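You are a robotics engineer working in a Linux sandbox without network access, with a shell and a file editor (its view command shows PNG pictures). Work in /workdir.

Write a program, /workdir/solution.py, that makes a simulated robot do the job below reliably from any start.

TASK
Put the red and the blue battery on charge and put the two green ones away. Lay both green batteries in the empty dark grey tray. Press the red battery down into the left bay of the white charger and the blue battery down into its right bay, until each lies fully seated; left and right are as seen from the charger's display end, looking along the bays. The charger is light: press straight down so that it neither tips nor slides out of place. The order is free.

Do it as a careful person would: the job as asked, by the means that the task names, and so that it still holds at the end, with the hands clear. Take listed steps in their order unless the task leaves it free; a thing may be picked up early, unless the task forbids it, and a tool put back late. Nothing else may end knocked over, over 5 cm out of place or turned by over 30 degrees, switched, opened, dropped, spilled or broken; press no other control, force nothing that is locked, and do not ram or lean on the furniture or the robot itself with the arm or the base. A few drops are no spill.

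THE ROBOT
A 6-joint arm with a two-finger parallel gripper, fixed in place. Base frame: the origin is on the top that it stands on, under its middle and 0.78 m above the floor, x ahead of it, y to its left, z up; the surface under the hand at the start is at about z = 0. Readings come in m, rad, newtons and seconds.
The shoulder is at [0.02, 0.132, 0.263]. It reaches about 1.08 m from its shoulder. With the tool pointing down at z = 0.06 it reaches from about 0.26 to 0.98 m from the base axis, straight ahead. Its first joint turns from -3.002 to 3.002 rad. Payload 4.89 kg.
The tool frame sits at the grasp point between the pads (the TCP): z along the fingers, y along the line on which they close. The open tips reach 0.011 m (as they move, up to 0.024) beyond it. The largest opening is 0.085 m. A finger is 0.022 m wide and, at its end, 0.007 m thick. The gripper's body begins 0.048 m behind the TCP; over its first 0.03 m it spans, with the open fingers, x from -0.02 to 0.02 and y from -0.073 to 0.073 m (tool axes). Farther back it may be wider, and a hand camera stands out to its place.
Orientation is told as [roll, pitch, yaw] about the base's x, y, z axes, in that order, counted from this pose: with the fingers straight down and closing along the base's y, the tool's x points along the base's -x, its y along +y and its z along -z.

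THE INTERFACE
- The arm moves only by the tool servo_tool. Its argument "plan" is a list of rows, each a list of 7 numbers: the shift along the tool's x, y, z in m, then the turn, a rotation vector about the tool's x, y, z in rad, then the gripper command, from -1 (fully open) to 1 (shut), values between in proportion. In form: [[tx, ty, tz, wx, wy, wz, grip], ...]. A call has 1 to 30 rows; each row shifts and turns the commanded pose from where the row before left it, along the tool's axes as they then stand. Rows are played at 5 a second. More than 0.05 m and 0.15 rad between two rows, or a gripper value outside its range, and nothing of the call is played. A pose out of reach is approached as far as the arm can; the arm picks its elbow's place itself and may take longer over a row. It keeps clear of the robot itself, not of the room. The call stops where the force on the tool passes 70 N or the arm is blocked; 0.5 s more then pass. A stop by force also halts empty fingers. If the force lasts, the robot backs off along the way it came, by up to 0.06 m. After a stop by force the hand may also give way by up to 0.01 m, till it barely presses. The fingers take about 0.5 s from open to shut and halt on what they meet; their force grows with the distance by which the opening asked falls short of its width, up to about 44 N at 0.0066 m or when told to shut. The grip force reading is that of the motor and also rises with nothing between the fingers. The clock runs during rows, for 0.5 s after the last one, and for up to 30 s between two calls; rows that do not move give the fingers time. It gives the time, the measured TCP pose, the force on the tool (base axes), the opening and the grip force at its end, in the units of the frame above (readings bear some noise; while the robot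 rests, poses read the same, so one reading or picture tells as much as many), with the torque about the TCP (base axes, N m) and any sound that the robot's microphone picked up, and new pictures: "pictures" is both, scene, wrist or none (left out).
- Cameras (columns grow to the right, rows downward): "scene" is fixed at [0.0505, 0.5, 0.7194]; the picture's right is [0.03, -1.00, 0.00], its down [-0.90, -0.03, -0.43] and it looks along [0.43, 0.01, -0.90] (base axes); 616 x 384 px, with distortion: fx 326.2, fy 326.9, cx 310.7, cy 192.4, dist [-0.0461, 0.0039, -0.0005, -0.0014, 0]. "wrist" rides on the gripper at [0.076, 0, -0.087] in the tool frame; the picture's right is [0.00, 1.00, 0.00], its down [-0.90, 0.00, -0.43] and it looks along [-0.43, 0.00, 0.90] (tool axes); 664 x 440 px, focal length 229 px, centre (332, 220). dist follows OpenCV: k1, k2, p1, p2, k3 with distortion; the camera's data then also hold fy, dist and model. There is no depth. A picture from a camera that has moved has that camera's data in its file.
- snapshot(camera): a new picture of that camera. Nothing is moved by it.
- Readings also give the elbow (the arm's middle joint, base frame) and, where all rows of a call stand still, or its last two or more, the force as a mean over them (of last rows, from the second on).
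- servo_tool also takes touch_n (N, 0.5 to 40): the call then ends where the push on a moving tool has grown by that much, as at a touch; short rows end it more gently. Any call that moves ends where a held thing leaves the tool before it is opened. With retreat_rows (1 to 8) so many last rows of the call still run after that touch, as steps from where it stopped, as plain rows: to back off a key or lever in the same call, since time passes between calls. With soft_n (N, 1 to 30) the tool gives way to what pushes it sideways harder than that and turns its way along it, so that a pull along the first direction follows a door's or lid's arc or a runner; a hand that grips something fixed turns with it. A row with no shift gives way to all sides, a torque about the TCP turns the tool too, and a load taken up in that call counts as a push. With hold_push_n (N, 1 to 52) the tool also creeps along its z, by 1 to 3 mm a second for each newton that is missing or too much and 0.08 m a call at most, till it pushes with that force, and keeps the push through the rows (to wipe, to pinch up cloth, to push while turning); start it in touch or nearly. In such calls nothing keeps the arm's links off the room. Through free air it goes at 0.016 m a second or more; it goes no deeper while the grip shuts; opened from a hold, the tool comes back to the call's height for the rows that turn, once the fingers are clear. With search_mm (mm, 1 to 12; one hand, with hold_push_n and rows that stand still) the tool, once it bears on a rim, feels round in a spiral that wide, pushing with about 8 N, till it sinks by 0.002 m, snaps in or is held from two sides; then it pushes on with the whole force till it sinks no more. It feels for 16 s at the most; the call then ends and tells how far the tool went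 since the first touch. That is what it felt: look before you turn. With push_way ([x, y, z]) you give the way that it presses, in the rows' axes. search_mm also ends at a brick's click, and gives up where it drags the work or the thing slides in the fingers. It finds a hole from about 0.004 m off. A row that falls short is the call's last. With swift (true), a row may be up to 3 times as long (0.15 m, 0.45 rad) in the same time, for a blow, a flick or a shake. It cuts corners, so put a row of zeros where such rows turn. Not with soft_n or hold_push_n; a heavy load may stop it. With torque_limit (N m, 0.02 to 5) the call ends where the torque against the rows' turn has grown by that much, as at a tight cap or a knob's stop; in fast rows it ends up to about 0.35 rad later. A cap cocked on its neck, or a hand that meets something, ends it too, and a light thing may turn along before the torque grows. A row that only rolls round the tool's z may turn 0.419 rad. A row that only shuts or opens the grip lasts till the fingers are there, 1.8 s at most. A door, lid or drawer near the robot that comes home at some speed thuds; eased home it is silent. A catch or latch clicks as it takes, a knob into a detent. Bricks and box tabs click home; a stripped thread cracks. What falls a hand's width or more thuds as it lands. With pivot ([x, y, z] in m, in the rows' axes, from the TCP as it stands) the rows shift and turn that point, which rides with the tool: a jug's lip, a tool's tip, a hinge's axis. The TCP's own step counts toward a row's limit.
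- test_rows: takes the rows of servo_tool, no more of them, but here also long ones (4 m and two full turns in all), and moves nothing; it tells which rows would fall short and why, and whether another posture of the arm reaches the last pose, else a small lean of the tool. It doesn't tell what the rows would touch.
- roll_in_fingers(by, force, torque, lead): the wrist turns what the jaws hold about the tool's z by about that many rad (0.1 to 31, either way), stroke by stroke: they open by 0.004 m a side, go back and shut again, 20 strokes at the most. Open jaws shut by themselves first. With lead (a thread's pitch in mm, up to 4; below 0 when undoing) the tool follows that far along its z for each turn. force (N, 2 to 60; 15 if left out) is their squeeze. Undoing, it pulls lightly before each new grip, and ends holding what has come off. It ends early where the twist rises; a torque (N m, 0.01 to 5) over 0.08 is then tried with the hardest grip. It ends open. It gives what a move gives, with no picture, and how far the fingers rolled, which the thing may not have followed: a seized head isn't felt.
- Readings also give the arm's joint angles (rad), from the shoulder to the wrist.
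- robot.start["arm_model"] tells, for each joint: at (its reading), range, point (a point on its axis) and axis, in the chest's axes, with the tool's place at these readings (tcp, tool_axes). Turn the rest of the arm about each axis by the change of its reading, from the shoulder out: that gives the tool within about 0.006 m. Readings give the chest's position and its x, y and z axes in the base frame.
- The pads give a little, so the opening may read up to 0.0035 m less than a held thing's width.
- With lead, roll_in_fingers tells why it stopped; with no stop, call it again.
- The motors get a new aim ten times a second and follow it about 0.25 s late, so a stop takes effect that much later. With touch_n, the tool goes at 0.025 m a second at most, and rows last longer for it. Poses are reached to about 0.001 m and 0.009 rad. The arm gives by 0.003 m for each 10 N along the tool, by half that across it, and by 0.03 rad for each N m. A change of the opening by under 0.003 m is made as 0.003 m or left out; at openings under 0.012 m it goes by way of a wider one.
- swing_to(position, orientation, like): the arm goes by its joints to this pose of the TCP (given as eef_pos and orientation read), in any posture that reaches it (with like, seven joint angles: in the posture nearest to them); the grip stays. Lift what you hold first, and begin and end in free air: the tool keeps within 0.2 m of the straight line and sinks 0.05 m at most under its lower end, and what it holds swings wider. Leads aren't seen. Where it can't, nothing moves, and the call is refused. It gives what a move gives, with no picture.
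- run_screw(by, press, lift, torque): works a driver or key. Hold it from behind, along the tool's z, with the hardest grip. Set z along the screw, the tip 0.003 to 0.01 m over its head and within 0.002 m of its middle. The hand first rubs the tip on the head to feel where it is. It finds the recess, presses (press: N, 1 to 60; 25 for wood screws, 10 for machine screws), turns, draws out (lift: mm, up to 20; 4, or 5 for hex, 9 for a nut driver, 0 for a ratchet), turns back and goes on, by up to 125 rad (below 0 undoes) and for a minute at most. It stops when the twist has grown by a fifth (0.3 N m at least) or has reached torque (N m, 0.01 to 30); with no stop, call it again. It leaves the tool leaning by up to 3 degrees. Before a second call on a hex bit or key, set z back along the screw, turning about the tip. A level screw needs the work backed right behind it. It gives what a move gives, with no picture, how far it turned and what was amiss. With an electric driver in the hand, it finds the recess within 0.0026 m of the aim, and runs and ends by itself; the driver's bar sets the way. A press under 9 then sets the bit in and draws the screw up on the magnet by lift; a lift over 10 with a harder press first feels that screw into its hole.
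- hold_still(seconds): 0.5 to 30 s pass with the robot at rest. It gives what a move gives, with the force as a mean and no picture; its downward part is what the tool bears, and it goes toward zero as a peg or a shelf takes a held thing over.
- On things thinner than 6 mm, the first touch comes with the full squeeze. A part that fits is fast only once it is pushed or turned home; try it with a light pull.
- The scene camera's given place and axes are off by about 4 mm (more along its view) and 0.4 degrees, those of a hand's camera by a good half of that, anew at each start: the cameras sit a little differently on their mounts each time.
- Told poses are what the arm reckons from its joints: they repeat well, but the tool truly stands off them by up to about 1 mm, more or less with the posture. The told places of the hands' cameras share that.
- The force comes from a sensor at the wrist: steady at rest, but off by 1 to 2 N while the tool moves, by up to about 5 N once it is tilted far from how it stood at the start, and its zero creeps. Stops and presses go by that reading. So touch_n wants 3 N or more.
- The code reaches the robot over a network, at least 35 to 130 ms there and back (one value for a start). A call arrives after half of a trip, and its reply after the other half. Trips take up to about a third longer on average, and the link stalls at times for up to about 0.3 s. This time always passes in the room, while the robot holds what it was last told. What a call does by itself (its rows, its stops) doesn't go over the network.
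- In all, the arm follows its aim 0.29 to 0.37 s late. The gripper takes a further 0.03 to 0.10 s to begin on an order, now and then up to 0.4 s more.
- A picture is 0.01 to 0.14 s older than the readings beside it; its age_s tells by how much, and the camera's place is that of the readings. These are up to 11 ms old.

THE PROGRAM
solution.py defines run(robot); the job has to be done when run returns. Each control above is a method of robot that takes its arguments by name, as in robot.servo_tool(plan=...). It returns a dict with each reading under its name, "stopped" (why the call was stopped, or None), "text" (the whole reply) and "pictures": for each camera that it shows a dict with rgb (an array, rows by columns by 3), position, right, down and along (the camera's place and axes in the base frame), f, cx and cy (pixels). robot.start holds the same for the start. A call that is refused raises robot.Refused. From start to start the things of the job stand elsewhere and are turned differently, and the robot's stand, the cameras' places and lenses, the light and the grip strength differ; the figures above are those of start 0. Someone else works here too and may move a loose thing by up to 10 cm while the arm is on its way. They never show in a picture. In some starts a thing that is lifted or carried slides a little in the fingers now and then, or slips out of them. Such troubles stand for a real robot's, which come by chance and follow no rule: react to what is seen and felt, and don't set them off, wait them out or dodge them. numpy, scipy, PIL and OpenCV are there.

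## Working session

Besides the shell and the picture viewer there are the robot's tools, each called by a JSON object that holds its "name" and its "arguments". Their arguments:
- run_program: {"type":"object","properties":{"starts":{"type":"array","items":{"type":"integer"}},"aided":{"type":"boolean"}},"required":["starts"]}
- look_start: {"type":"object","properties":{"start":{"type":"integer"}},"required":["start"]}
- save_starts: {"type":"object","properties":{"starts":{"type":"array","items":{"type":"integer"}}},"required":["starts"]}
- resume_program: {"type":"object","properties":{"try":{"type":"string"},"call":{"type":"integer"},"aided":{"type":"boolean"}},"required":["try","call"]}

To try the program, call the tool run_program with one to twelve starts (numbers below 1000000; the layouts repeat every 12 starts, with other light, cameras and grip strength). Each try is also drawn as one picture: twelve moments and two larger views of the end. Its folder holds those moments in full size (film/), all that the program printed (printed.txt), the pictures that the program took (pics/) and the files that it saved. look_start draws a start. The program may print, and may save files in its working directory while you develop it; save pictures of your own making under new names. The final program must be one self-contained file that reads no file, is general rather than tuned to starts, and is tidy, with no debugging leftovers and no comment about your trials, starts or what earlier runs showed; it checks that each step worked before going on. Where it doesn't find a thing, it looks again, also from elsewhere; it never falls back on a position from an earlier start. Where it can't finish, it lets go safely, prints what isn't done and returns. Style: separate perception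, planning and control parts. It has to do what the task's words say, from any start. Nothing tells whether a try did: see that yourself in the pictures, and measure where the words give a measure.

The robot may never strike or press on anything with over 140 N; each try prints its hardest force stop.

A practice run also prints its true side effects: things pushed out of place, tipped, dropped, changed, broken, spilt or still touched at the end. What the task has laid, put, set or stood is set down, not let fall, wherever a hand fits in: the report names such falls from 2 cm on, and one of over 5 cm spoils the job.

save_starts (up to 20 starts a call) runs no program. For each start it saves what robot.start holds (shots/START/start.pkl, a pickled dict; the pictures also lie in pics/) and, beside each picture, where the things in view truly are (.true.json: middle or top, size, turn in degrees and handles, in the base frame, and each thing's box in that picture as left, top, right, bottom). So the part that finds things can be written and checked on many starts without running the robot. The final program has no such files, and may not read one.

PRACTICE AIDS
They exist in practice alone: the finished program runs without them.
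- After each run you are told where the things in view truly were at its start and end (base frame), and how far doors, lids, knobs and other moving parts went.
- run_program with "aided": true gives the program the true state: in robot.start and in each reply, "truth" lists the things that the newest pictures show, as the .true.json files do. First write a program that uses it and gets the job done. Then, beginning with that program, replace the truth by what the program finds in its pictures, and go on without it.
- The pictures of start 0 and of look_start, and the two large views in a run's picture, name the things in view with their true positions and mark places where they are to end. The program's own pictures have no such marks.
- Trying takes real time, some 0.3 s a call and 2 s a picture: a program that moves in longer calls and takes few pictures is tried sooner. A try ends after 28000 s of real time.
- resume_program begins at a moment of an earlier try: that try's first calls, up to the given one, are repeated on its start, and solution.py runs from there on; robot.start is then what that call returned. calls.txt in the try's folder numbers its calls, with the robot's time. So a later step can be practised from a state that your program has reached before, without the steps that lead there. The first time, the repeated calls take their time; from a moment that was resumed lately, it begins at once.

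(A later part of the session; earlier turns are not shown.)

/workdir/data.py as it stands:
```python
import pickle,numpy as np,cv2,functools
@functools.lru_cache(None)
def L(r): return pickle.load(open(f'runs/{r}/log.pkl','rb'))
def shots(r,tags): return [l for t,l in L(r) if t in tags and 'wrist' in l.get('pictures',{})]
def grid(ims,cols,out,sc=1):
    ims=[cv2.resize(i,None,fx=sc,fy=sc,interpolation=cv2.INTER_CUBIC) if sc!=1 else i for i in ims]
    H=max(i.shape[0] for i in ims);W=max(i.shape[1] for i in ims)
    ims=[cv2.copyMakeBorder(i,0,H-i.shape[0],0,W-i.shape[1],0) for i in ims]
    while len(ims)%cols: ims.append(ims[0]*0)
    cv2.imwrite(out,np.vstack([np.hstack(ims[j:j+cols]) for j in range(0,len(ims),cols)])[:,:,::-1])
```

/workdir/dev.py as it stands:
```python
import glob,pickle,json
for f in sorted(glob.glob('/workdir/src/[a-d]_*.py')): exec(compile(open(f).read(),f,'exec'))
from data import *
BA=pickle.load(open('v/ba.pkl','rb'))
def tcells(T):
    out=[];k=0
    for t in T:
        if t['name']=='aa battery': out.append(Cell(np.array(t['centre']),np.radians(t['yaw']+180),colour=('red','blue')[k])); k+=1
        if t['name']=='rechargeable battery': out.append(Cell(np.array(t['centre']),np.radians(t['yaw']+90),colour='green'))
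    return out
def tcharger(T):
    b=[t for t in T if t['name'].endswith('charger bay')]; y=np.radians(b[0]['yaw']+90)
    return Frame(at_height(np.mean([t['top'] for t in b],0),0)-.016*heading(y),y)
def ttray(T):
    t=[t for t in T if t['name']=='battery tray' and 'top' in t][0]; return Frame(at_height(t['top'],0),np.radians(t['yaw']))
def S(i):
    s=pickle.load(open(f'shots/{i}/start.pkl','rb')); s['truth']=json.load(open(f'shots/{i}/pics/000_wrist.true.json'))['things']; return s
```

{"name": "run_program", "arguments": {"starts": [120,121,122,123,124,125,126,127,128,129,130,131]}}

```text
start 120: the program ran to its end; ended at 301 s after 224 calls; force stops 0; side effects: none; picture: runs/022_start120/film.png
truly, at the start (base frame, m): rechargeable battery middle [-0.001, 0.833, 0.007], turned -30.0 degrees; battery tray top [0.185, 0.85, 0.003], turned -90.0 degrees; rechargeable battery middle [0.018, 0.667, 0.007], turned -105.0 degrees; aa battery middle [0.143, 0.729, 0.007], turned 160.0 degrees; left charger bay top [0.286, 0.748, 0.02], turned -90.0 degrees; aa battery middle [0.166, 0.629, 0.007], turned -40.0 degrees; right charger bay top [0.286, 0.712, 0.02], turned -90.0 degrees; tape rewind key middle [0.169, 0.425, 0.053], slid to -0.0 (shut 0.0, open 0.003); tape play key middle [0.169, 0.395, 0.053], slid to -0.0 (shut 0.0, open 0.003); tape stop key middle [0.169, 0.365, 0.053], slid to -0.0 (shut 0.0, open 0.003); demo cassette middle [0.155, 0.54, 0.005], turned -77.0 degrees; tape forward key middle [0.169, 0.335, 0.053], slid to -0.0 (shut 0.0, open 0.003)
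truly, at the end (base frame, m): rechargeable battery middle [0.186, 0.874, 0.01], turned -91.0 degrees; battery tray top [0.185, 0.85, 0.003], turned -90.0 degrees; rechargeable battery middle [0.187, 0.838, 0.01], turned -91.0 degrees; aa battery middle [0.286, 0.747, 0.027], turned -180.0 degrees; left charger bay top [0.286, 0.748, 0.02], turned -90.0 degrees; aa battery middle [0.287, 0.714, 0.027], turned -180.0 degrees; right charger bay top [0.286, 0.712, 0.02], turned -90.0 degrees; battery charger middle [0.27, 0.73, 0.014], turned -90.0 degrees; battery tray middle [0.185, 0.85, 0.007], turned -90.0 degrees; studio mains switch middle [0.376, 0.91, 0.03], turned to 14.0 degrees (shut -14.0, open 14.0); charger lead middle [0.375, 0.922, 0.003]; drums cassette middle [0.242, 0.585, 0.005], turned -99.0 degrees; demo cassette middle [0.155, 0.54, 0.005], turned -77.0 degrees; choir cassette middle [0.325, 0.518, 0.005], turned -69.0 degrees; tape rewind key middle [0.169, 0.425, 0.053], slid to -0.0 (shut 0.0, open 0.003); red memory stick middle [0.433, 0.501, 0.004], turned -82.0 degrees
truly, parts that move: tape rewind key slides from 0 (shut) to 3 (open) mm: -0 at the start, -0 to -0 on the way, -0 at the end; tape play key slides from 0 (shut) to 3 (open) mm: -0 at the start, -0 to -0 on the way, -0 at the end; tape stop key slides from 0 (shut) to 3 (open) mm: -0 at the start, -0 to -0 on the way, -0 at the end; tape forward key slides from 0 (shut) to 3 (open) mm: -0 at the start, -0 to -0 on the way, -0 at the end; studio mains switch turns from -14 (shut) to 14 (open) degrees: 14 at the start, 14 to 14 on the way, 14 at the end; cassette lid turns from 0 (shut) to 95 (open) degrees: 0 at the start, 0 to 0 on the way, 0 at the end
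Done: the red battery pressed into the left bay.
Done: the blue battery pressed into the right bay.
Done: both green batteries laid in the tray.

start 121: the program ran to its end; ended at 318 s after 217 calls; force stops 0; side effects: none; picture: runs/022_start121/film.png
truly, at the start (base frame, m): rechargeable battery middle [0.542, 0.574, 0.007], turned -138.0 degrees; battery tray top [0.732, 0.47, 0.003], turned -135.0 degrees; rechargeable battery middle [0.473, 0.514, 0.007], turned 76.0 degrees; aa battery middle [0.64, 0.425, 0.007], turned -71.0 degrees; left charger bay top [0.731, 0.327, 0.02], turned -135.0 degrees; aa battery middle [0.545, 0.337, 0.007], turned -25.0 degrees; right charger bay top [0.706, 0.301, 0.02], turned -135.0 degrees; cassette lid middle [0.449, 0.088, 0.052], turned to 0.0 degrees (shut 0.0, open 95.0); tape play key middle [0.399, 0.16, 0.053], slid to -0.0 (shut 0.0, open 0.003); tape rewind key middle [0.42, 0.181, 0.053], slid to -0.0 (shut 0.0, open 0.003); tape stop key middle [0.378, 0.139, 0.053], slid to -0.0 (shut 0.0, open 0.003); tape forward key middle [0.356, 0.117, 0.053], slid to -0.0 (shut 0.0, open 0.003); cassette recorder middle [0.46, 0.078, 0.025], turned -135.0 degrees; choir cassette middle [0.596, 0.137, 0.005], turned -114.0 degrees; demo cassette middle [0.491, 0.272, 0.005], turned -122.0 degrees; test key middle [0.276, -0.007, 0.043], slid to -0.0 (shut 0.0, open 0.002)
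truly, at the end (base frame, m): rechargeable battery middle [0.747, 0.483, 0.01], turned -135.0 degrees; battery tray top [0.732, 0.47, 0.003], turned -135.0 degrees; rechargeable battery middle [0.714, 0.45, 0.01], turned 45.0 degrees; aa battery middle [0.732, 0.327, 0.027], turned 135.0 degrees; left charger bay top [0.731, 0.327, 0.02], turned -135.0 degrees; aa battery middle [0.707, 0.302, 0.027], turned 135.0 degrees; right charger bay top [0.706, 0.301, 0.02], turned -135.0 degrees; battery charger middle [0.707, 0.325, 0.014], turned -135.0 degrees; battery tray middle [0.732, 0.47, 0.007], turned -135.0 degrees; studio mains switch middle [0.909, 0.378, 0.03], turned to 14.0 degrees (shut -14.0, open 14.0); charger lead middle [0.917, 0.387, 0.003]; drums cassette middle [0.585, 0.243, 0.005], turned -144.0 degrees; demo cassette middle [0.491, 0.272, 0.005], turned -122.0 degrees; choir cassette middle [0.596, 0.137, 0.005], turned -114.0 degrees; tape rewind key middle [0.42, 0.181, 0.053], slid to -0.0 (shut 0.0, open 0.003); red memory stick middle [0.66, 0.048, 0.004], turned -127.0 degrees
truly, parts that move: cassette lid turns from 0 (shut) to 95 (open) degrees: 0 at the start, 0 to 0 on the way, 0 at the end; tape play key slides from 0 (shut) to 3 (open) mm: -0 at the start, -0 to -0 on the way, -0 at the end; tape rewind key slides from 0 (shut) to 3 (open) mm: -0 at the start, -0 to -0 on the way, -0 at the end; tape stop key slides from 0 (shut) to 3 (open) mm: -0 at the start, -0 to -0 on the way, -0 at the end; tape forward key slides from 0 (shut) to 3 (open) mm: -0 at the start, -0 to -0 on the way, -0 at the end; test key slides from 0 (shut) to 2 (open) mm: -0 at the start, -0 to -0 on the way, -0 at the end; studio mains switch turns from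 -14 (shut) to 14 (open) degrees: 14 at the start, 14 to 14 on the way, 14 at the end; top pedestal drawer slides from 0 (shut) to 455 (open) mm: 0 at the start, 0 to 0 on the way, 0 at the end
Done: the red battery pressed into the left bay.
Done: the blue battery pressed into the right bay.
Done: both green batteries laid in the tray.

start 122: the program ran to its end; ended at 298 s after 219 calls; force stops 0; side effects: none; picture: runs/022_start122/film.png
truly, at the start (base frame, m): rechargeable battery middle [0.511, 0.639, 0.007], turned 25.0 degrees; battery tray top [0.732, 0.47, 0.003], turned -135.0 degrees; rechargeable battery middle [0.474, 0.494, 0.007], turned -141.0 degrees; aa battery middle [0.597, 0.423, 0.007], turned -162.0 degrees; left charger bay top [0.731, 0.327, 0.02], turned -135.0 degrees; aa battery middle [0.512, 0.363, 0.007], turned 161.0 degrees; right charger bay top [0.706, 0.301, 0.02], turned -135.0 degrees; cassette lid middle [0.449, 0.088, 0.052], turned to 0.0 degrees (shut 0.0, open 95.0); tape play key middle [0.399, 0.16, 0.053], slid to -0.0 (shut 0.0, open 0.003); tape stop key middle [0.378, 0.139, 0.053], slid to -0.0 (shut 0.0, open 0.003); tape rewind key middle [0.42, 0.181, 0.053], slid to -0.0 (shut 0.0, open 0.003); tape forward key middle [0.356, 0.117, 0.053], slid to -0.0 (shut 0.0, open 0.003); cassette recorder middle [0.46, 0.078, 0.025], turned -135.0 degrees; test key middle [0.276, -0.007, 0.043], slid to -0.0 (shut 0.0, open 0.002); demo cassette middle [0.491, 0.272, 0.005], turned -122.0 degrees; choir cassette middle [0.596, 0.136, 0.005], turned -114.0 degrees
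truly, at the end (base frame, m): rechargeable battery middle [0.75, 0.487, 0.01], turned 45.0 degrees; battery tray top [0.733, 0.471, 0.003], turned -135.0 degrees; rechargeable battery middle [0.716, 0.453, 0.01], turned -135.0 degrees; aa battery middle [0.731, 0.327, 0.027], turned 135.0 degrees; left charger bay top [0.731, 0.327, 0.02], turned -135.0 degrees; aa battery middle [0.706, 0.302, 0.027], turned 135.0 degrees; right charger bay top [0.706, 0.301, 0.02], turned -135.0 degrees; battery charger middle [0.707, 0.325, 0.014], turned -135.0 degrees; battery tray middle [0.733, 0.471, 0.007], turned -135.0 degrees; studio mains switch middle [0.909, 0.378, 0.03], turned to 14.0 degrees (shut -14.0, open 14.0); charger lead middle [0.917, 0.387, 0.003]; drums cassette middle [0.585, 0.243, 0.005], turned -144.0 degrees; demo cassette middle [0.491, 0.272, 0.005], turned -122.0 degrees; choir cassette middle [0.596, 0.136, 0.005], turned -114.0 degrees; tape rewind key middle [0.42, 0.181, 0.053], slid to -0.0 (shut 0.0, open 0.003); red memory stick middle [0.66, 0.048, 0.004], turned -127.0 degrees
truly, parts that move: cassette lid turns from 0 (shut) to 95 (open) degrees: 0 at the start, 0 to 0 on the way, 0 at the end; tape play key slides from 0 (shut) to 3 (open) mm: -0 at the start, -0 to -0 on the way, -0 at the end; tape stop key slides from 0 (shut) to 3 (open) mm: -0 at the start, -0 to -0 on the way, -0 at the end; tape rewind key slides from 0 (shut) to 3 (open) mm: -0 at the start, -0 to -0 on the way, -0 at the end; tape forward key slides from 0 (shut) to 3 (open) mm: -0 at the start, -0 to -0 on the way, -0 at the end; test key slides from 0 (shut) to 2 (open) mm: -0 at the start, -0 to -0 on the way, -0 at the end; studio mains switch turns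 from -14 (shut) to 14 (open) degrees: 14 at the start, 14 to 14 on the way, 14 at the end; top pedestal drawer slides from 0 (shut) to 455 (open) mm: 0 at the start, 0 to 0 on the way, 0 at the end
Done: the red battery pressed into the left bay.
Done: the blue battery pressed into the right bay.
Done: both green batteries laid in the tray.

start 123: the program ran to its end; ended at 382 s after 255 calls; force stops 0; side effects: none; picture: runs/022_start123/film.png
truly, at the start (base frame, m): rechargeable battery middle [0.65, 0.603, 0.007], turned -156.0 degrees; battery tray top [0.767, 0.506, 0.003], turned -135.0 degrees; rechargeable battery middle [0.503, 0.54, 0.007], turned -7.0 degrees; aa battery middle [0.647, 0.455, 0.007], turned 13.0 degrees; left charger bay top [0.767, 0.362, 0.02], turned -135.0 degrees; aa battery middle [0.601, 0.381, 0.007], turned -12.0 degrees; right charger bay top [0.741, 0.337, 0.02], turned -135.0 degrees; tape rewind key middle [0.455, 0.216, 0.053], slid to -0.0 (shut 0.0, open 0.003); tape play key middle [0.434, 0.195, 0.053], slid to -0.0 (shut 0.0, open 0.003); tape stop key middle [0.413, 0.174, 0.053], slid to -0.0 (shut 0.0, open 0.003); demo cassette middle [0.527, 0.308, 0.005], turned -122.0 degrees; tape forward key middle [0.392, 0.153, 0.053], slid to -0.0 (shut 0.0, open 0.003)
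truly, at the end (base frame, m): rechargeable battery middle [0.782, 0.518, 0.01], turned -135.0 degrees; battery tray top [0.767, 0.505, 0.003], turned -135.0 degrees; rechargeable battery middle [0.753, 0.486, 0.01], turned 45.0 degrees; aa battery middle [0.767, 0.363, 0.027], turned 135.0 degrees; left charger bay top [0.767, 0.362, 0.02], turned -135.0 degrees; aa battery middle [0.74, 0.336, 0.027], turned 135.0 degrees; right charger bay top [0.741, 0.337, 0.02], turned -135.0 degrees; battery charger middle [0.743, 0.361, 0.014], turned -135.0 degrees; battery tray middle [0.767, 0.505, 0.007], turned -135.0 degrees; studio mains switch middle [0.945, 0.413, 0.03], turned to 14.0 degrees (shut -14.0, open 14.0); charger lead middle [0.952, 0.422, 0.003]; drums cassette middle [0.62, 0.278, 0.005], turned -144.0 degrees; demo cassette middle [0.527, 0.308, 0.005], turned -122.0 degrees; choir cassette middle [0.631, 0.172, 0.005], turned -114.0 degrees; tape rewind key middle [0.455, 0.216, 0.053], slid to -0.0 (shut 0.0, open 0.003); red memory stick middle [0.696, 0.083, 0.004], turned -127.0 degrees
truly, parts that move: tape rewind key slides from 0 (shut) to 3 (open) mm: -0 at the start, -0 to -0 on the way, -0 at the end; tape play key slides from 0 (shut) to 3 (open) mm: -0 at the start, -0 to -0 on the way, -0 at the end; tape stop key slides from 0 (shut) to 3 (open) mm: -0 at the start, -0 to -0 on the way, -0 at the end; tape forward key slides from 0 (shut) to 3 (open) mm: -0 at the start, -0 to -0 on the way, -0 at the end; studio mains switch turns from -14 (shut) to 14 (open) degrees: 14 at the start, 14 to 14 on the way, 14 at the end; cassette lid turns from 0 (shut) to 95 (open) degrees: 0 at the start, 0 to 0 on the way, 0 at the end
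Setback: the battery slipped out of the fingers.
Done: the red battery pressed into the left bay.
Done: the blue battery pressed into the right bay.
Done: both green batteries laid in the tray.

start 124: the program ran to its end; ended at 337 s after 230 calls; force stops 0; side effects: none; picture: runs/022_start124/film.png
truly, at the start (base frame, m): rechargeable battery middle [0.498, 0.56, 0.007], turned -156.0 degrees; battery tray top [0.732, 0.47, 0.003], turned -135.0 degrees; rechargeable battery middle [0.45, 0.508, 0.007], turned -99.0 degrees; aa battery middle [0.599, 0.408, 0.007], turned -4.0 degrees; left charger bay top [0.731, 0.327, 0.02], turned -135.0 degrees; aa battery middle [0.535, 0.329, 0.007], turned -43.0 degrees; right charger bay top [0.706, 0.301, 0.02], turned -135.0 degrees; demo cassette middle [0.491, 0.272, 0.005], turned -122.0 degrees; tape rewind key middle [0.42, 0.181, 0.053], slid to -0.0 (shut 0.0, open 0.003); drums cassette middle [0.585, 0.243, 0.005], turned -144.0 degrees; tape play key middle [0.399, 0.16, 0.053], slid to -0.0 (shut 0.0, open 0.003); battery charger middle [0.707, 0.325, 0.014], turned -135.0 degrees; tape stop key middle [0.378, 0.139, 0.053], slid to -0.0 (shut 0.0, open 0.003); battery tray middle [0.732, 0.47, 0.007], turned -135.0 degrees; tape forward key middle [0.356, 0.117, 0.053], slid to -0.0 (shut 0.0, open 0.003); cassette lid middle [0.449, 0.088, 0.052], turned to 0.0 degrees (shut 0.0, open 95.0)
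truly, at the end (base frame, m): rechargeable battery middle [0.75, 0.488, 0.01], turned -135.0 degrees; battery tray top [0.732, 0.471, 0.003], turned -135.0 degrees; rechargeable battery middle [0.719, 0.456, 0.01], turned -135.0 degrees; aa battery middle [0.733, 0.328, 0.027], turned 135.0 degrees; left charger bay top [0.732, 0.327, 0.02], turned -135.0 degrees; aa battery middle [0.705, 0.3, 0.027], turned 135.0 degrees; right charger bay top [0.706, 0.301, 0.02], turned -135.0 degrees; battery charger middle [0.707, 0.325, 0.014], turned -135.0 degrees; battery tray middle [0.732, 0.471, 0.007], turned -135.0 degrees; studio mains switch middle [0.909, 0.378, 0.03], turned to 14.0 degrees (shut -14.0, open 14.0); charger lead middle [0.917, 0.387, 0.003]; drums cassette middle [0.585, 0.243, 0.005], turned -144.0 degrees; demo cassette middle [0.491, 0.272, 0.005], turned -122.0 degrees; choir cassette middle [0.596, 0.137, 0.005], turned -114.0 degrees; tape rewind key middle [0.42, 0.181, 0.053], slid to -0.0 (shut 0.0, open 0.003); red memory stick middle [0.66, 0.048, 0.004], turned -127.0 degrees
truly, parts that move: tape rewind key slides from 0 (shut) to 3 (open) mm: -0 at the start, -0 to -0 on the way, -0 at the end; tape play key slides from 0 (shut) to 3 (open) mm: -0 at the start, -0 to -0 on the way, -0 at the end; tape stop key slides from 0 (shut) to 3 (open) mm: -0 at the start, -0 to -0 on the way, -0 at the end; tape forward key slides from 0 (shut) to 3 (open) mm: -0 at the start, -0 to -0 on the way, -0 at the end; cassette lid turns from 0 (shut) to 95 (open) degrees: 0 at the start, 0 to 0 on the way, 0 at the end; studio mains switch turns from -14 (shut) to 14 (open) degrees: 14 at the start, 14 to 14 on the way, 14 at the end
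Done: the red battery pressed into the left bay.
Done: the blue battery pressed into the right bay.
Done: both green batteries laid in the tray.

start 125: the program ran to its end; ended at 380 s after 250 calls; force stops 0; side effects: none; picture: runs/022_start125/film.png
truly, at the start (base frame, m): rechargeable battery middle [0.011, 0.837, 0.007], turned 1.0 degrees; battery tray top [0.185, 0.85, 0.003], turned -90.0 degrees; rechargeable battery middle [0.02, 0.7, 0.007], turned -90.0 degrees; aa battery middle [0.155, 0.759, 0.007], turned 80.0 degrees; left charger bay top [0.286, 0.748, 0.02], turned -90.0 degrees; aa battery middle [0.153, 0.681, 0.007], turned -14.0 degrees; right charger bay top [0.286, 0.712, 0.02], turned -90.0 degrees; copy key middle [0.35, 0.193, 0.036], slid to -0.0 (shut 0.0, open 0.002); back-up dock middle [0.375, 0.215, 0.017], turned -101.0 degrees; test key middle [0.201, 0.19, 0.043], slid to -0.0 (shut 0.0, open 0.002); cable tester middle [0.222, 0.195, 0.02], turned -77.0 degrees; cassette lid middle [0.255, 0.38, 0.052], turned to 0.0 degrees (shut 0.0, open 95.0); tape forward key middle [0.169, 0.335, 0.053], slid to -0.0 (shut 0.0, open 0.003); cassette recorder middle [0.27, 0.38, 0.025], turned -90.0 degrees; dock lead middle [0.466, 0.197, 0.007]; tape stop key middle [0.169, 0.365, 0.053], slid to -0.0 (shut 0.0, open 0.003)
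truly, at the end (base frame, m): rechargeable battery middle [0.186, 0.874, 0.01], turned -90.0 degrees; battery tray top [0.185, 0.85, 0.003], turned -90.0 degrees; rechargeable battery middle [0.186, 0.825, 0.01], turned -91.0 degrees; aa battery middle [0.286, 0.749, 0.027], turned -180.0 degrees; left charger bay top [0.286, 0.748, 0.02], turned -90.0 degrees; aa battery middle [0.287, 0.713, 0.027], turned -180.0 degrees; right charger bay top [0.286, 0.712, 0.02], turned -90.0 degrees; battery charger middle [0.27, 0.73, 0.014], turned -90.0 degrees; battery tray middle [0.185, 0.85, 0.007], turned -90.0 degrees; studio mains switch middle [0.376, 0.91, 0.03], turned to 14.0 degrees (shut -14.0, open 14.0); charger lead middle [0.375, 0.922, 0.003]; drums cassette middle [0.242, 0.585, 0.005], turned -99.0 degrees; demo cassette middle [0.155, 0.54, 0.005], turned -77.0 degrees; choir cassette middle [0.325, 0.518, 0.005], turned -69.0 degrees; tape rewind key middle [0.169, 0.425, 0.053], slid to -0.0 (shut 0.0, open 0.003); tape play key middle [0.169, 0.395, 0.053], slid to -0.0 (shut 0.0, open 0.003)
truly, parts that move: copy key slides from 0 (shut) to 2 (open) mm: -0 at the start, -0 to -0 on the way, -0 at the end; test key slides from 0 (shut) to 2 (open) mm: -0 at the start, -0 to -0 on the way, -0 at the end; cassette lid turns from 0 (shut) to 95 (open) degrees: 0 at the start, 0 to 0 on the way, 0 at the end; tape forward key slides from 0 (shut) to 3 (open) mm: -0 at the start, -0 to -0 on the way, -0 at the end; tape stop key slides from 0 (shut) to 3 (open) mm: -0 at the start, -0 to -0 on the way, -0 at the end; tape rewind key slides from 0 (shut) to 3 (open) mm: -0 at the start, -0 to -0 on the way, -0 at the end; studio mains switch turns from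 -14 (shut) to 14 (open) degrees: 14 at the start, 14 to 14 on the way, 14 at the end; tape play key slides from 0 (shut) to 3 (open) mm: -0 at the start, -0 to -0 on the way, -0 at the end
Setback: the battery slipped out of the fingers.
Done: the red battery pressed into the left bay.
Done: the blue battery pressed into the right bay.
Done: both green batteries laid in the tray.

start 126: the program ran to its end; ended at 316 s after 217 calls; force stops 0; side effects: none; picture: runs/022_start126/film.png
truly, at the start (base frame, m): rechargeable battery middle [0.506, 0.582, 0.007], turned -122.0 degrees; battery tray top [0.697, 0.435, 0.003], turned -135.0 degrees; rechargeable battery middle [0.472, 0.467, 0.007], turned 17.0 degrees; aa battery middle [0.573, 0.403, 0.007], turned -135.0 degrees; left charger bay top [0.696, 0.291, 0.02], turned -135.0 degrees; aa battery middle [0.491, 0.319, 0.007], turned -42.0 degrees; right charger bay top [0.67, 0.266, 0.02], turned -135.0 degrees; tape rewind key middle [0.385, 0.146, 0.053], slid to -0.0 (shut 0.0, open 0.003); tape play key middle [0.363, 0.124, 0.053], slid to -0.0 (shut 0.0, open 0.003); demo cassette middle [0.456, 0.237, 0.005], turned -122.0 degrees; drums cassette middle [0.549, 0.207, 0.005], turned -144.0 degrees; cassette lid middle [0.414, 0.053, 0.052], turned to 0.0 degrees (shut 0.0, open 95.0); tape stop key middle [0.342, 0.103, 0.053], slid to -0.0 (shut 0.0, open 0.003); choir cassette middle [0.561, 0.101, 0.005], turned -114.0 degrees; tape forward key middle [0.321, 0.082, 0.053], slid to -0.0 (shut 0.0, open 0.003); cassette recorder middle [0.424, 0.042, 0.025], turned -135.0 degrees
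truly, at the end (base frame, m): rechargeable battery middle [0.715, 0.451, 0.01], turned -135.0 degrees; battery tray top [0.697, 0.435, 0.003], turned -135.0 degrees; rechargeable battery middle [0.679, 0.416, 0.01], turned 45.0 degrees; aa battery middle [0.696, 0.293, 0.027], turned 135.0 degrees; left charger bay top [0.696, 0.291, 0.02], turned -135.0 degrees; aa battery middle [0.67, 0.265, 0.027], turned 135.0 degrees; right charger bay top [0.67, 0.266, 0.02], turned -135.0 degrees; battery charger middle [0.672, 0.29, 0.014], turned -135.0 degrees; battery tray middle [0.697, 0.435, 0.007], turned -135.0 degrees; studio mains switch middle [0.874, 0.342, 0.03], turned to 14.0 degrees (shut -14.0, open 14.0); charger lead middle [0.881, 0.351, 0.003]; drums cassette middle [0.549, 0.207, 0.005], turned -144.0 degrees; demo cassette middle [0.456, 0.237, 0.005], turned -122.0 degrees; choir cassette middle [0.561, 0.101, 0.005], turned -114.0 degrees; tape rewind key middle [0.385, 0.146, 0.053], slid to -0.0 (shut 0.0, open 0.003); red memory stick middle [0.625, 0.013, 0.004], turned -127.0 degrees
truly, parts that move: tape rewind key slides from 0 (shut) to 3 (open) mm: -0 at the start, -0 to -0 on the way, -0 at the end; tape play key slides from 0 (shut) to 3 (open) mm: -0 at the start, -0 to -0 on the way, -0 at the end; cassette lid turns from 0 (shut) to 95 (open) degrees: 0 at the start, 0 to 0 on the way, 0 at the end; tape stop key slides from 0 (shut) to 3 (open) mm: -0 at the start, -0 to -0 on the way, -0 at the end; tape forward key slides from 0 (shut) to 3 (open) mm: -0 at the start, -0 to -0 on the way, -0 at the end; studio mains switch turns from -14 (shut) to 14 (open) degrees: 14 at the start, 14 to 14 on the way, 14 at the end; top pedestal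 drawer slides from 0 (shut) to 455 (open) mm: 0 at the start, 0 to 0 on the way, 0 at the end
Done: the red battery pressed into the left bay.
Done: the blue battery pressed into the right bay.
Done: both green batteries laid in the tray.

start 127: the program ran to its end; ended at 327 s after 224 calls; force stops 0; side effects: none; picture: runs/022_start127/film.png
truly, at the start (base frame, m): rechargeable battery middle [0.079, 0.78, 0.007], turned 118.0 degrees; battery tray top [0.185, 0.85, 0.003], turned -90.0 degrees; rechargeable battery middle [0.018, 0.689, 0.007], turned 56.0 degrees; aa battery middle [0.159, 0.734, 0.007], turned -93.0 degrees; left charger bay top [0.286, 0.748, 0.02], turned -90.0 degrees; aa battery middle [0.135, 0.623, 0.007], turned -37.0 degrees; right charger bay top [0.286, 0.712, 0.02], turned -90.0 degrees; demo cassette middle [0.155, 0.54, 0.005], turned -77.0 degrees; tape rewind key middle [0.169, 0.425, 0.053], slid to -0.0 (shut 0.0, open 0.003); tape play key middle [0.169, 0.395, 0.053], slid to -0.0 (shut 0.0, open 0.003); tape stop key middle [0.169, 0.365, 0.053], slid to -0.0 (shut 0.0, open 0.003); tape forward key middle [0.169, 0.335, 0.053], slid to -0.0 (shut 0.0, open 0.003)
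truly, at the end (base frame, m): rechargeable battery middle [0.187, 0.83, 0.01], turned 89.0 degrees; battery tray top [0.186, 0.851, 0.003], turned -90.0 degrees; rechargeable battery middle [0.188, 0.876, 0.01], turned 89.0 degrees; aa battery middle [0.285, 0.75, 0.027], turned -180.0 degrees; left charger bay top [0.286, 0.748, 0.02], turned -90.0 degrees; aa battery middle [0.286, 0.711, 0.027], turned -180.0 degrees; right charger bay top [0.286, 0.712, 0.02], turned -90.0 degrees; battery charger middle [0.27, 0.73, 0.014], turned -90.0 degrees; battery tray middle [0.186, 0.851, 0.007], turned -90.0 degrees; charger lead middle [0.375, 0.922, 0.003]; drums cassette middle [0.242, 0.585, 0.005], turned -99.0 degrees; demo cassette middle [0.155, 0.54, 0.005], turned -77.0 degrees; choir cassette middle [0.325, 0.518, 0.005], turned -69.0 degrees; tape rewind key middle [0.169, 0.425, 0.053], slid to -0.0 (shut 0.0, open 0.003); red memory stick middle [0.433, 0.501, 0.004], turned -82.0 degrees; tape play key middle [0.169, 0.395, 0.053], slid to -0.0 (shut 0.0, open 0.003)
truly, parts that move: tape rewind key slides from 0 (shut) to 3 (open) mm: -0 at the start, -0 to -0 on the way, -0 at the end; tape play key slides from 0 (shut) to 3 (open) mm: -0 at the start, -0 to -0 on the way, -0 at the end; tape stop key slides from 0 (shut) to 3 (open) mm: -0 at the start, -0 to -0 on the way, -0 at the end; tape forward key slides from 0 (shut) to 3 (open) mm: -0 at the start, -0 to -0 on the way, -0 at the end; studio mains switch turns from -14 (shut) to 14 (open) degrees: 14 at the start, 14 to 14 on the way, 14 at the end; cassette lid turns from 0 (shut) to 95 (open) degrees: 0 at the start, 0 to 0 on the way, 0 at the end
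Done: the red battery pressed into the left bay.
Done: the blue battery pressed into the right bay.
Done: both green batteries laid in the tray.

start 128: the program ran to its end; ended at 344 s after 260 calls; force stops 0; side effects: none; picture: runs/022_start128/film.png
truly, at the start (base frame, m): rechargeable battery middle [0.023, 0.785, 0.007], turned 174.0 degrees; battery tray top [0.185, 0.8, 0.003], turned -90.0 degrees; rechargeable battery middle [0.017, 0.657, 0.007], turned -63.0 degrees; aa battery middle [0.134, 0.705, 0.007], turned 128.0 degrees; left charger bay top [0.286, 0.698, 0.02], turned -90.0 degrees; aa battery middle [0.136, 0.627, 0.007], turned 129.0 degrees; right charger bay top [0.286, 0.662, 0.02], turned -90.0 degrees; cassette lid middle [0.255, 0.33, 0.052], turned to 0.0 degrees (shut 0.0, open 95.0); tape rewind key middle [0.169, 0.375, 0.053], slid to -0.0 (shut 0.0, open 0.003); tape play key middle [0.169, 0.345, 0.053], slid to -0.0 (shut 0.0, open 0.003); cassette recorder middle [0.27, 0.33, 0.025], turned -90.0 degrees; tape stop key middle [0.169, 0.315, 0.053], slid to -0.0 (shut 0.0, open 0.003); tape forward key middle [0.169, 0.285, 0.053], slid to -0.0 (shut 0.0, open 0.003); choir cassette middle [0.325, 0.468, 0.005], turned -69.0 degrees; drums cassette middle [0.242, 0.535, 0.005], turned -99.0 degrees; demo cassette middle [0.155, 0.49, 0.005], turned -77.0 degrees
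truly, at the end (base frame, m): rechargeable battery middle [0.186, 0.819, 0.01], turned -89.0 degrees; battery tray top [0.185, 0.801, 0.003], turned -90.0 degrees; rechargeable battery middle [0.186, 0.774, 0.01], turned -91.0 degrees; aa battery middle [0.287, 0.7, 0.027], turned 180.0 degrees; left charger bay top [0.286, 0.698, 0.02], turned -90.0 degrees; aa battery middle [0.286, 0.663, 0.027], turned 180.0 degrees; right charger bay top [0.286, 0.662, 0.02], turned -90.0 degrees; battery charger middle [0.27, 0.68, 0.014], turned -90.0 degrees; battery tray middle [0.185, 0.801, 0.007], turned -90.0 degrees; studio mains switch middle [0.376, 0.86, 0.03], turned to 14.0 degrees (shut -14.0, open 14.0); charger lead middle [0.375, 0.872, 0.003]; drums cassette middle [0.242, 0.535, 0.005], turned -99.0 degrees; demo cassette middle [0.155, 0.49, 0.005], turned -77.0 degrees; choir cassette middle [0.325, 0.468, 0.005], turned -69.0 degrees; tape rewind key middle [0.169, 0.375, 0.053], slid to -0.0 (shut 0.0, open 0.003); red memory stick middle [0.433, 0.451, 0.004], turned -82.0 degrees
truly, parts that move: cassette lid turns from 0 (shut) to 95 (open) degrees: 0 at the start, 0 to 0 on the way, 0 at the end; tape rewind key slides from 0 (shut) to 3 (open) mm: -0 at the start, -0 to -0 on the way, -0 at the end; tape play key slides from 0 (shut) to 3 (open) mm: -0 at the start, -0 to -0 on the way, -0 at the end; tape stop key slides from 0 (shut) to 3 (open) mm: -0 at the start, -0 to -0 on the way, -0 at the end; tape forward key slides from 0 (shut) to 3 (open) mm: -0 at the start, -0 to -0 on the way, -0 at the end; studio mains switch turns from -14 (shut) to 14 (open) degrees: 14 at the start, 14 to 14 on the way, 14 at the end
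Setback: the battery slipped out of the fingers.
Done: the red battery pressed into the left bay.
Done: the blue battery pressed into the right bay.
Done: both green batteries laid in the tray.

start 129: the program ran to its end; ended at 313 s after 218 calls; force stops 0; side effects: none; picture: runs/022_start129/film.png
truly, at the start (base frame, m): rechargeable battery middle [0.513, 0.589, 0.007], turned -178.0 degrees; battery tray top [0.732, 0.47, 0.003], turned -135.0 degrees; rechargeable battery middle [0.445, 0.536, 0.007], turned 114.0 degrees; aa battery middle [0.613, 0.465, 0.007], turned 176.0 degrees; left charger bay top [0.731, 0.327, 0.02], turned -135.0 degrees; aa battery middle [0.558, 0.399, 0.007], turned -173.0 degrees; right charger bay top [0.706, 0.301, 0.02], turned -135.0 degrees
truly, at the end (base frame, m): rechargeable battery middle [0.749, 0.487, 0.01], turned -135.0 degrees; battery tray top [0.732, 0.47, 0.003], turned -135.0 degrees; rechargeable battery middle [0.716, 0.454, 0.01], turned 45.0 degrees; aa battery middle [0.731, 0.326, 0.027], turned 135.0 degrees; left charger bay top [0.731, 0.327, 0.02], turned -135.0 degrees; aa battery middle [0.706, 0.302, 0.027], turned 135.0 degrees; right charger bay top [0.706, 0.301, 0.02], turned -135.0 degrees; battery charger middle [0.707, 0.325, 0.014], turned -135.0 degrees; battery tray middle [0.732, 0.47, 0.007], turned -135.0 degrees; studio mains switch middle [0.909, 0.378, 0.03], turned to 14.0 degrees (shut -14.0, open 14.0); charger lead middle [0.917, 0.387, 0.003]; drums cassette middle [0.585, 0.243, 0.005], turned -144.0 degrees; demo cassette middle [0.491, 0.272, 0.005], turned -122.0 degrees; choir cassette middle [0.596, 0.137, 0.005], turned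 -114.0 degrees; tape rewind key middle [0.42, 0.181, 0.053], slid to -0.0 (shut 0.0, open 0.003); red memory stick middle [0.66, 0.048, 0.004], turned -127.0 degrees
truly, parts that move: tape rewind key slides from 0 (shut) to 3 (open) mm: -0 at the start, -0 to -0 on the way, -0 at the end; tape play key slides from 0 (shut) to 3 (open) mm: -0 at the start, -0 to -0 on the way, -0 at the end; studio mains switch turns from -14 (shut) to 14 (open) degrees: 14 at the start, 14 to 14 on the way, 14 at the end; tape stop key slides from 0 (shut) to 3 (open) mm: -0 at the start, -0 to -0 on the way, -0 at the end; cassette lid turns from 0 (shut) to 95 (open) degrees: 0 at the start, 0 to 0 on the way, 0 at the end; tape forward key slides from 0 (shut) to 3 (open) mm: -0 at the start, -0 to -0 on the way, -0 at the end
Done: the red battery pressed into the left bay.
Done: the blue battery pressed into the right bay.
Done: both green batteries laid in the tray.

start 130: the program ran to its end; ended at 324 s after 218 calls; force stops 0; side effects: none; picture: runs/022_start130/film.png
truly, at the start (base frame, m): rechargeable battery middle [0.551, 0.617, 0.007], turned -5.0 degrees; battery tray top [0.767, 0.506, 0.003], turned -135.0 degrees; rechargeable battery middle [0.481, 0.574, 0.007], turned -12.0 degrees; aa battery middle [0.643, 0.458, 0.007], turned -178.0 degrees; left charger bay top [0.766, 0.362, 0.02], turned -135.0 degrees; aa battery middle [0.581, 0.388, 0.007], turned 146.0 degrees; right charger bay top [0.741, 0.337, 0.02], turned -135.0 degrees; notebook middle [0.469, -0.17, 0.557], turned -136.0 degrees; test key middle [0.312, 0.028, 0.043], slid to -0.0 (shut 0.0, open 0.002); copy key middle [0.42, -0.076, 0.036],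 slid to -0.0 (shut 0.0, open 0.002); notebook middle [0.469, -0.17, 0.57], turned -136.0 degrees; cable tester middle [0.33, 0.016, 0.02], turned -122.0 degrees; notebook middle [0.469, -0.17, 0.582], turned -136.0 degrees; tape forward key middle [0.392, 0.153, 0.053], slid to -0.0 (shut 0.0, open 0.003); cassette lid middle [0.484, 0.124, 0.052], turned to 0.0 degrees (shut 0.0, open 95.0); back-up dock middle [0.453, -0.078, 0.017], turned -146.0 degrees
truly, at the end (base frame, m): rechargeable battery middle [0.759, 0.493, 0.01], turned 45.0 degrees; battery tray top [0.769, 0.508, 0.003], turned -135.0 degrees; rechargeable battery middle [0.782, 0.519, 0.01], turned 45.0 degrees; aa battery middle [0.767, 0.363, 0.027], turned 135.0 degrees; left charger bay top [0.766, 0.362, 0.02], turned -135.0 degrees; aa battery middle [0.741, 0.337, 0.027], turned 135.0 degrees; right charger bay top [0.741, 0.337, 0.02], turned -135.0 degrees; battery charger middle [0.742, 0.361, 0.014], turned -135.0 degrees; battery tray middle [0.769, 0.508, 0.007], turned -135.0 degrees; studio mains switch middle [0.944, 0.413, 0.03], turned to 14.0 degrees (shut -14.0, open 14.0); charger lead middle [0.952, 0.422, 0.003]; drums cassette middle [0.62, 0.278, 0.005], turned -144.0 degrees; demo cassette middle [0.527, 0.308, 0.005], turned -122.0 degrees; choir cassette middle [0.631, 0.172, 0.005], turned -114.0 degrees; tape rewind key middle [0.455, 0.216, 0.053], slid to -0.0 (shut 0.0, open 0.003); red memory stick middle [0.696, 0.084, 0.004], turned -127.0 degrees
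truly, parts that move: test key slides from 0 (shut) to 2 (open) mm: -0 at the start, -0 to -0 on the way, -0 at the end; copy key slides from 0 (shut) to 2 (open) mm: -0 at the start, -0 to -0 on the way, -0 at the end; tape forward key slides from 0 (shut) to 3 (open) mm: -0 at the start, -0 to -0 on the way, -0 at the end; cassette lid turns from 0 (shut) to 95 (open) degrees: 0 at the start, 0 to 0 on the way, 0 at the end; tape rewind key slides from 0 (shut) to 3 (open) mm: -0 at the start, -0 to -0 on the way, -0 at the end; tape play key slides from 0 (shut) to 3 (open) mm: -0 at the start, -0 to -0 on the way, -0 at the end; studio mains switch turns from -14 (shut) to 14 (open) degrees: 14 at the start, 14 to 14 on the way, 14 at the end; top pedestal drawer slides from 0 (shut) to 455 (open) mm: 0 at the start, 0 to 0 on the way, 0 at the end
Done: the red battery pressed into the left bay.
Done: the blue battery pressed into the right bay.
Done: both green batteries laid in the tray.

start 131: the program ran to its end; ended at 342 s after 219 calls; force stops 0; side effects: none; picture: runs/022_start131/film.png
truly, at the start (base frame, m): rechargeable battery middle [0.014, 0.819, 0.007], turned 159.0 degrees; battery tray top [0.185, 0.85, 0.003], turned -90.0 degrees; rechargeable battery middle [0.02, 0.7, 0.007], turned -90.0 degrees; aa battery middle [0.138, 0.757, 0.007], turned -120.0 degrees; left charger bay top [0.286, 0.748, 0.02], turned -90.0 degrees; aa battery middle [0.13, 0.636, 0.007], turned 53.0 degrees; right charger bay top [0.286, 0.712, 0.02], turned -90.0 degrees; demo cassette middle [0.155, 0.54, 0.005], turned -77.0 degrees; tape rewind key middle [0.169, 0.425, 0.053], slid to -0.0 (shut 0.0, open 0.003); tape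 play key middle [0.169, 0.395, 0.053], slid to -0.0 (shut 0.0, open 0.003); drums cassette middle [0.242, 0.585, 0.005], turned -99.0 degrees; tape stop key middle [0.169, 0.365, 0.053], slid to -0.0 (shut 0.0, open 0.003); battery charger middle [0.27, 0.73, 0.014], turned -90.0 degrees; tape forward key middle [0.169, 0.335, 0.053], slid to -0.0 (shut 0.0, open 0.003)
truly, at the end (base frame, m): rechargeable battery middle [0.186, 0.87, 0.01], turned 89.0 degrees; battery tray top [0.185, 0.85, 0.003], turned -90.0 degrees; rechargeable battery middle [0.187, 0.83, 0.01], turned -91.0 degrees; aa battery middle [0.286, 0.746, 0.027], turned 180.0 degrees; left charger bay top [0.286, 0.748, 0.02], turned -90.0 degrees; aa battery middle [0.286, 0.71, 0.027], turned 180.0 degrees; right charger bay top [0.286, 0.712, 0.02], turned -90.0 degrees; battery charger middle [0.27, 0.73, 0.014], turned -90.0 degrees; battery tray middle [0.185, 0.85, 0.007], turned -90.0 degrees; studio mains switch middle [0.376, 0.91, 0.03], turned to 14.0 degrees (shut -14.0, open 14.0); charger lead middle [0.375, 0.922, 0.003]; drums cassette middle [0.242, 0.585, 0.005], turned -99.0 degrees; demo cassette middle [0.155, 0.54, 0.005], turned -77.0 degrees; choir cassette middle [0.325, 0.518, 0.005], turned -69.0 degrees; tape rewind key middle [0.169, 0.425, 0.053], slid to -0.0 (shut 0.0, open 0.003); red memory stick middle [0.433, 0.501, 0.004], turned -82.0 degrees
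truly, parts that move: tape rewind key slides from 0 (shut) to 3 (open) mm: -0 at the start, -0 to -0 on the way, -0 at the end; tape play key slides from 0 (shut) to 3 (open) mm: -0 at the start, -0 to -0 on the way, -0 at the end; tape stop key slides from 0 (shut) to 3 (open) mm: -0 at the start, -0 to -0 on the way, -0 at the end; tape forward key slides from 0 (shut) to 3 (open) mm: -0 at the start, -0 to -0 on the way, -0 at the end; studio mains switch turns from -14 (shut) to 14 (open) degrees: 14 at the start, 14 to 14 on the way, 14 at the end; cassette lid turns from 0 (shut) to 95 (open) degrees: 0 at the start, 0 to 0 on the way, 0 at the end
Done: the red battery pressed into the left bay.
Done: the blue battery pressed into the right bay.
Done: both green batteries laid in the tray.
```

```bash
cd /workdir && cat > t.py <<'E'
from dev import *
ims=[]
for s in range(120,132):
    fs=sorted(glob.glob(f'runs/022_start{s}/pics/*_wrist.png'))
    im=cv2.imread(f'runs/022_start{s}/film.png')[:,:,::-1][600:1000,658:1262].copy()
    cv2.putText(im,str(s),(5,390),0,0.8,(255,255,255),2); ims.append(im)
grid(ims,3,'v/ends022.png')
E
python3 t.py; cmp solution.py runs/022_start120/solution.py && echo same
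```

```text
same
```

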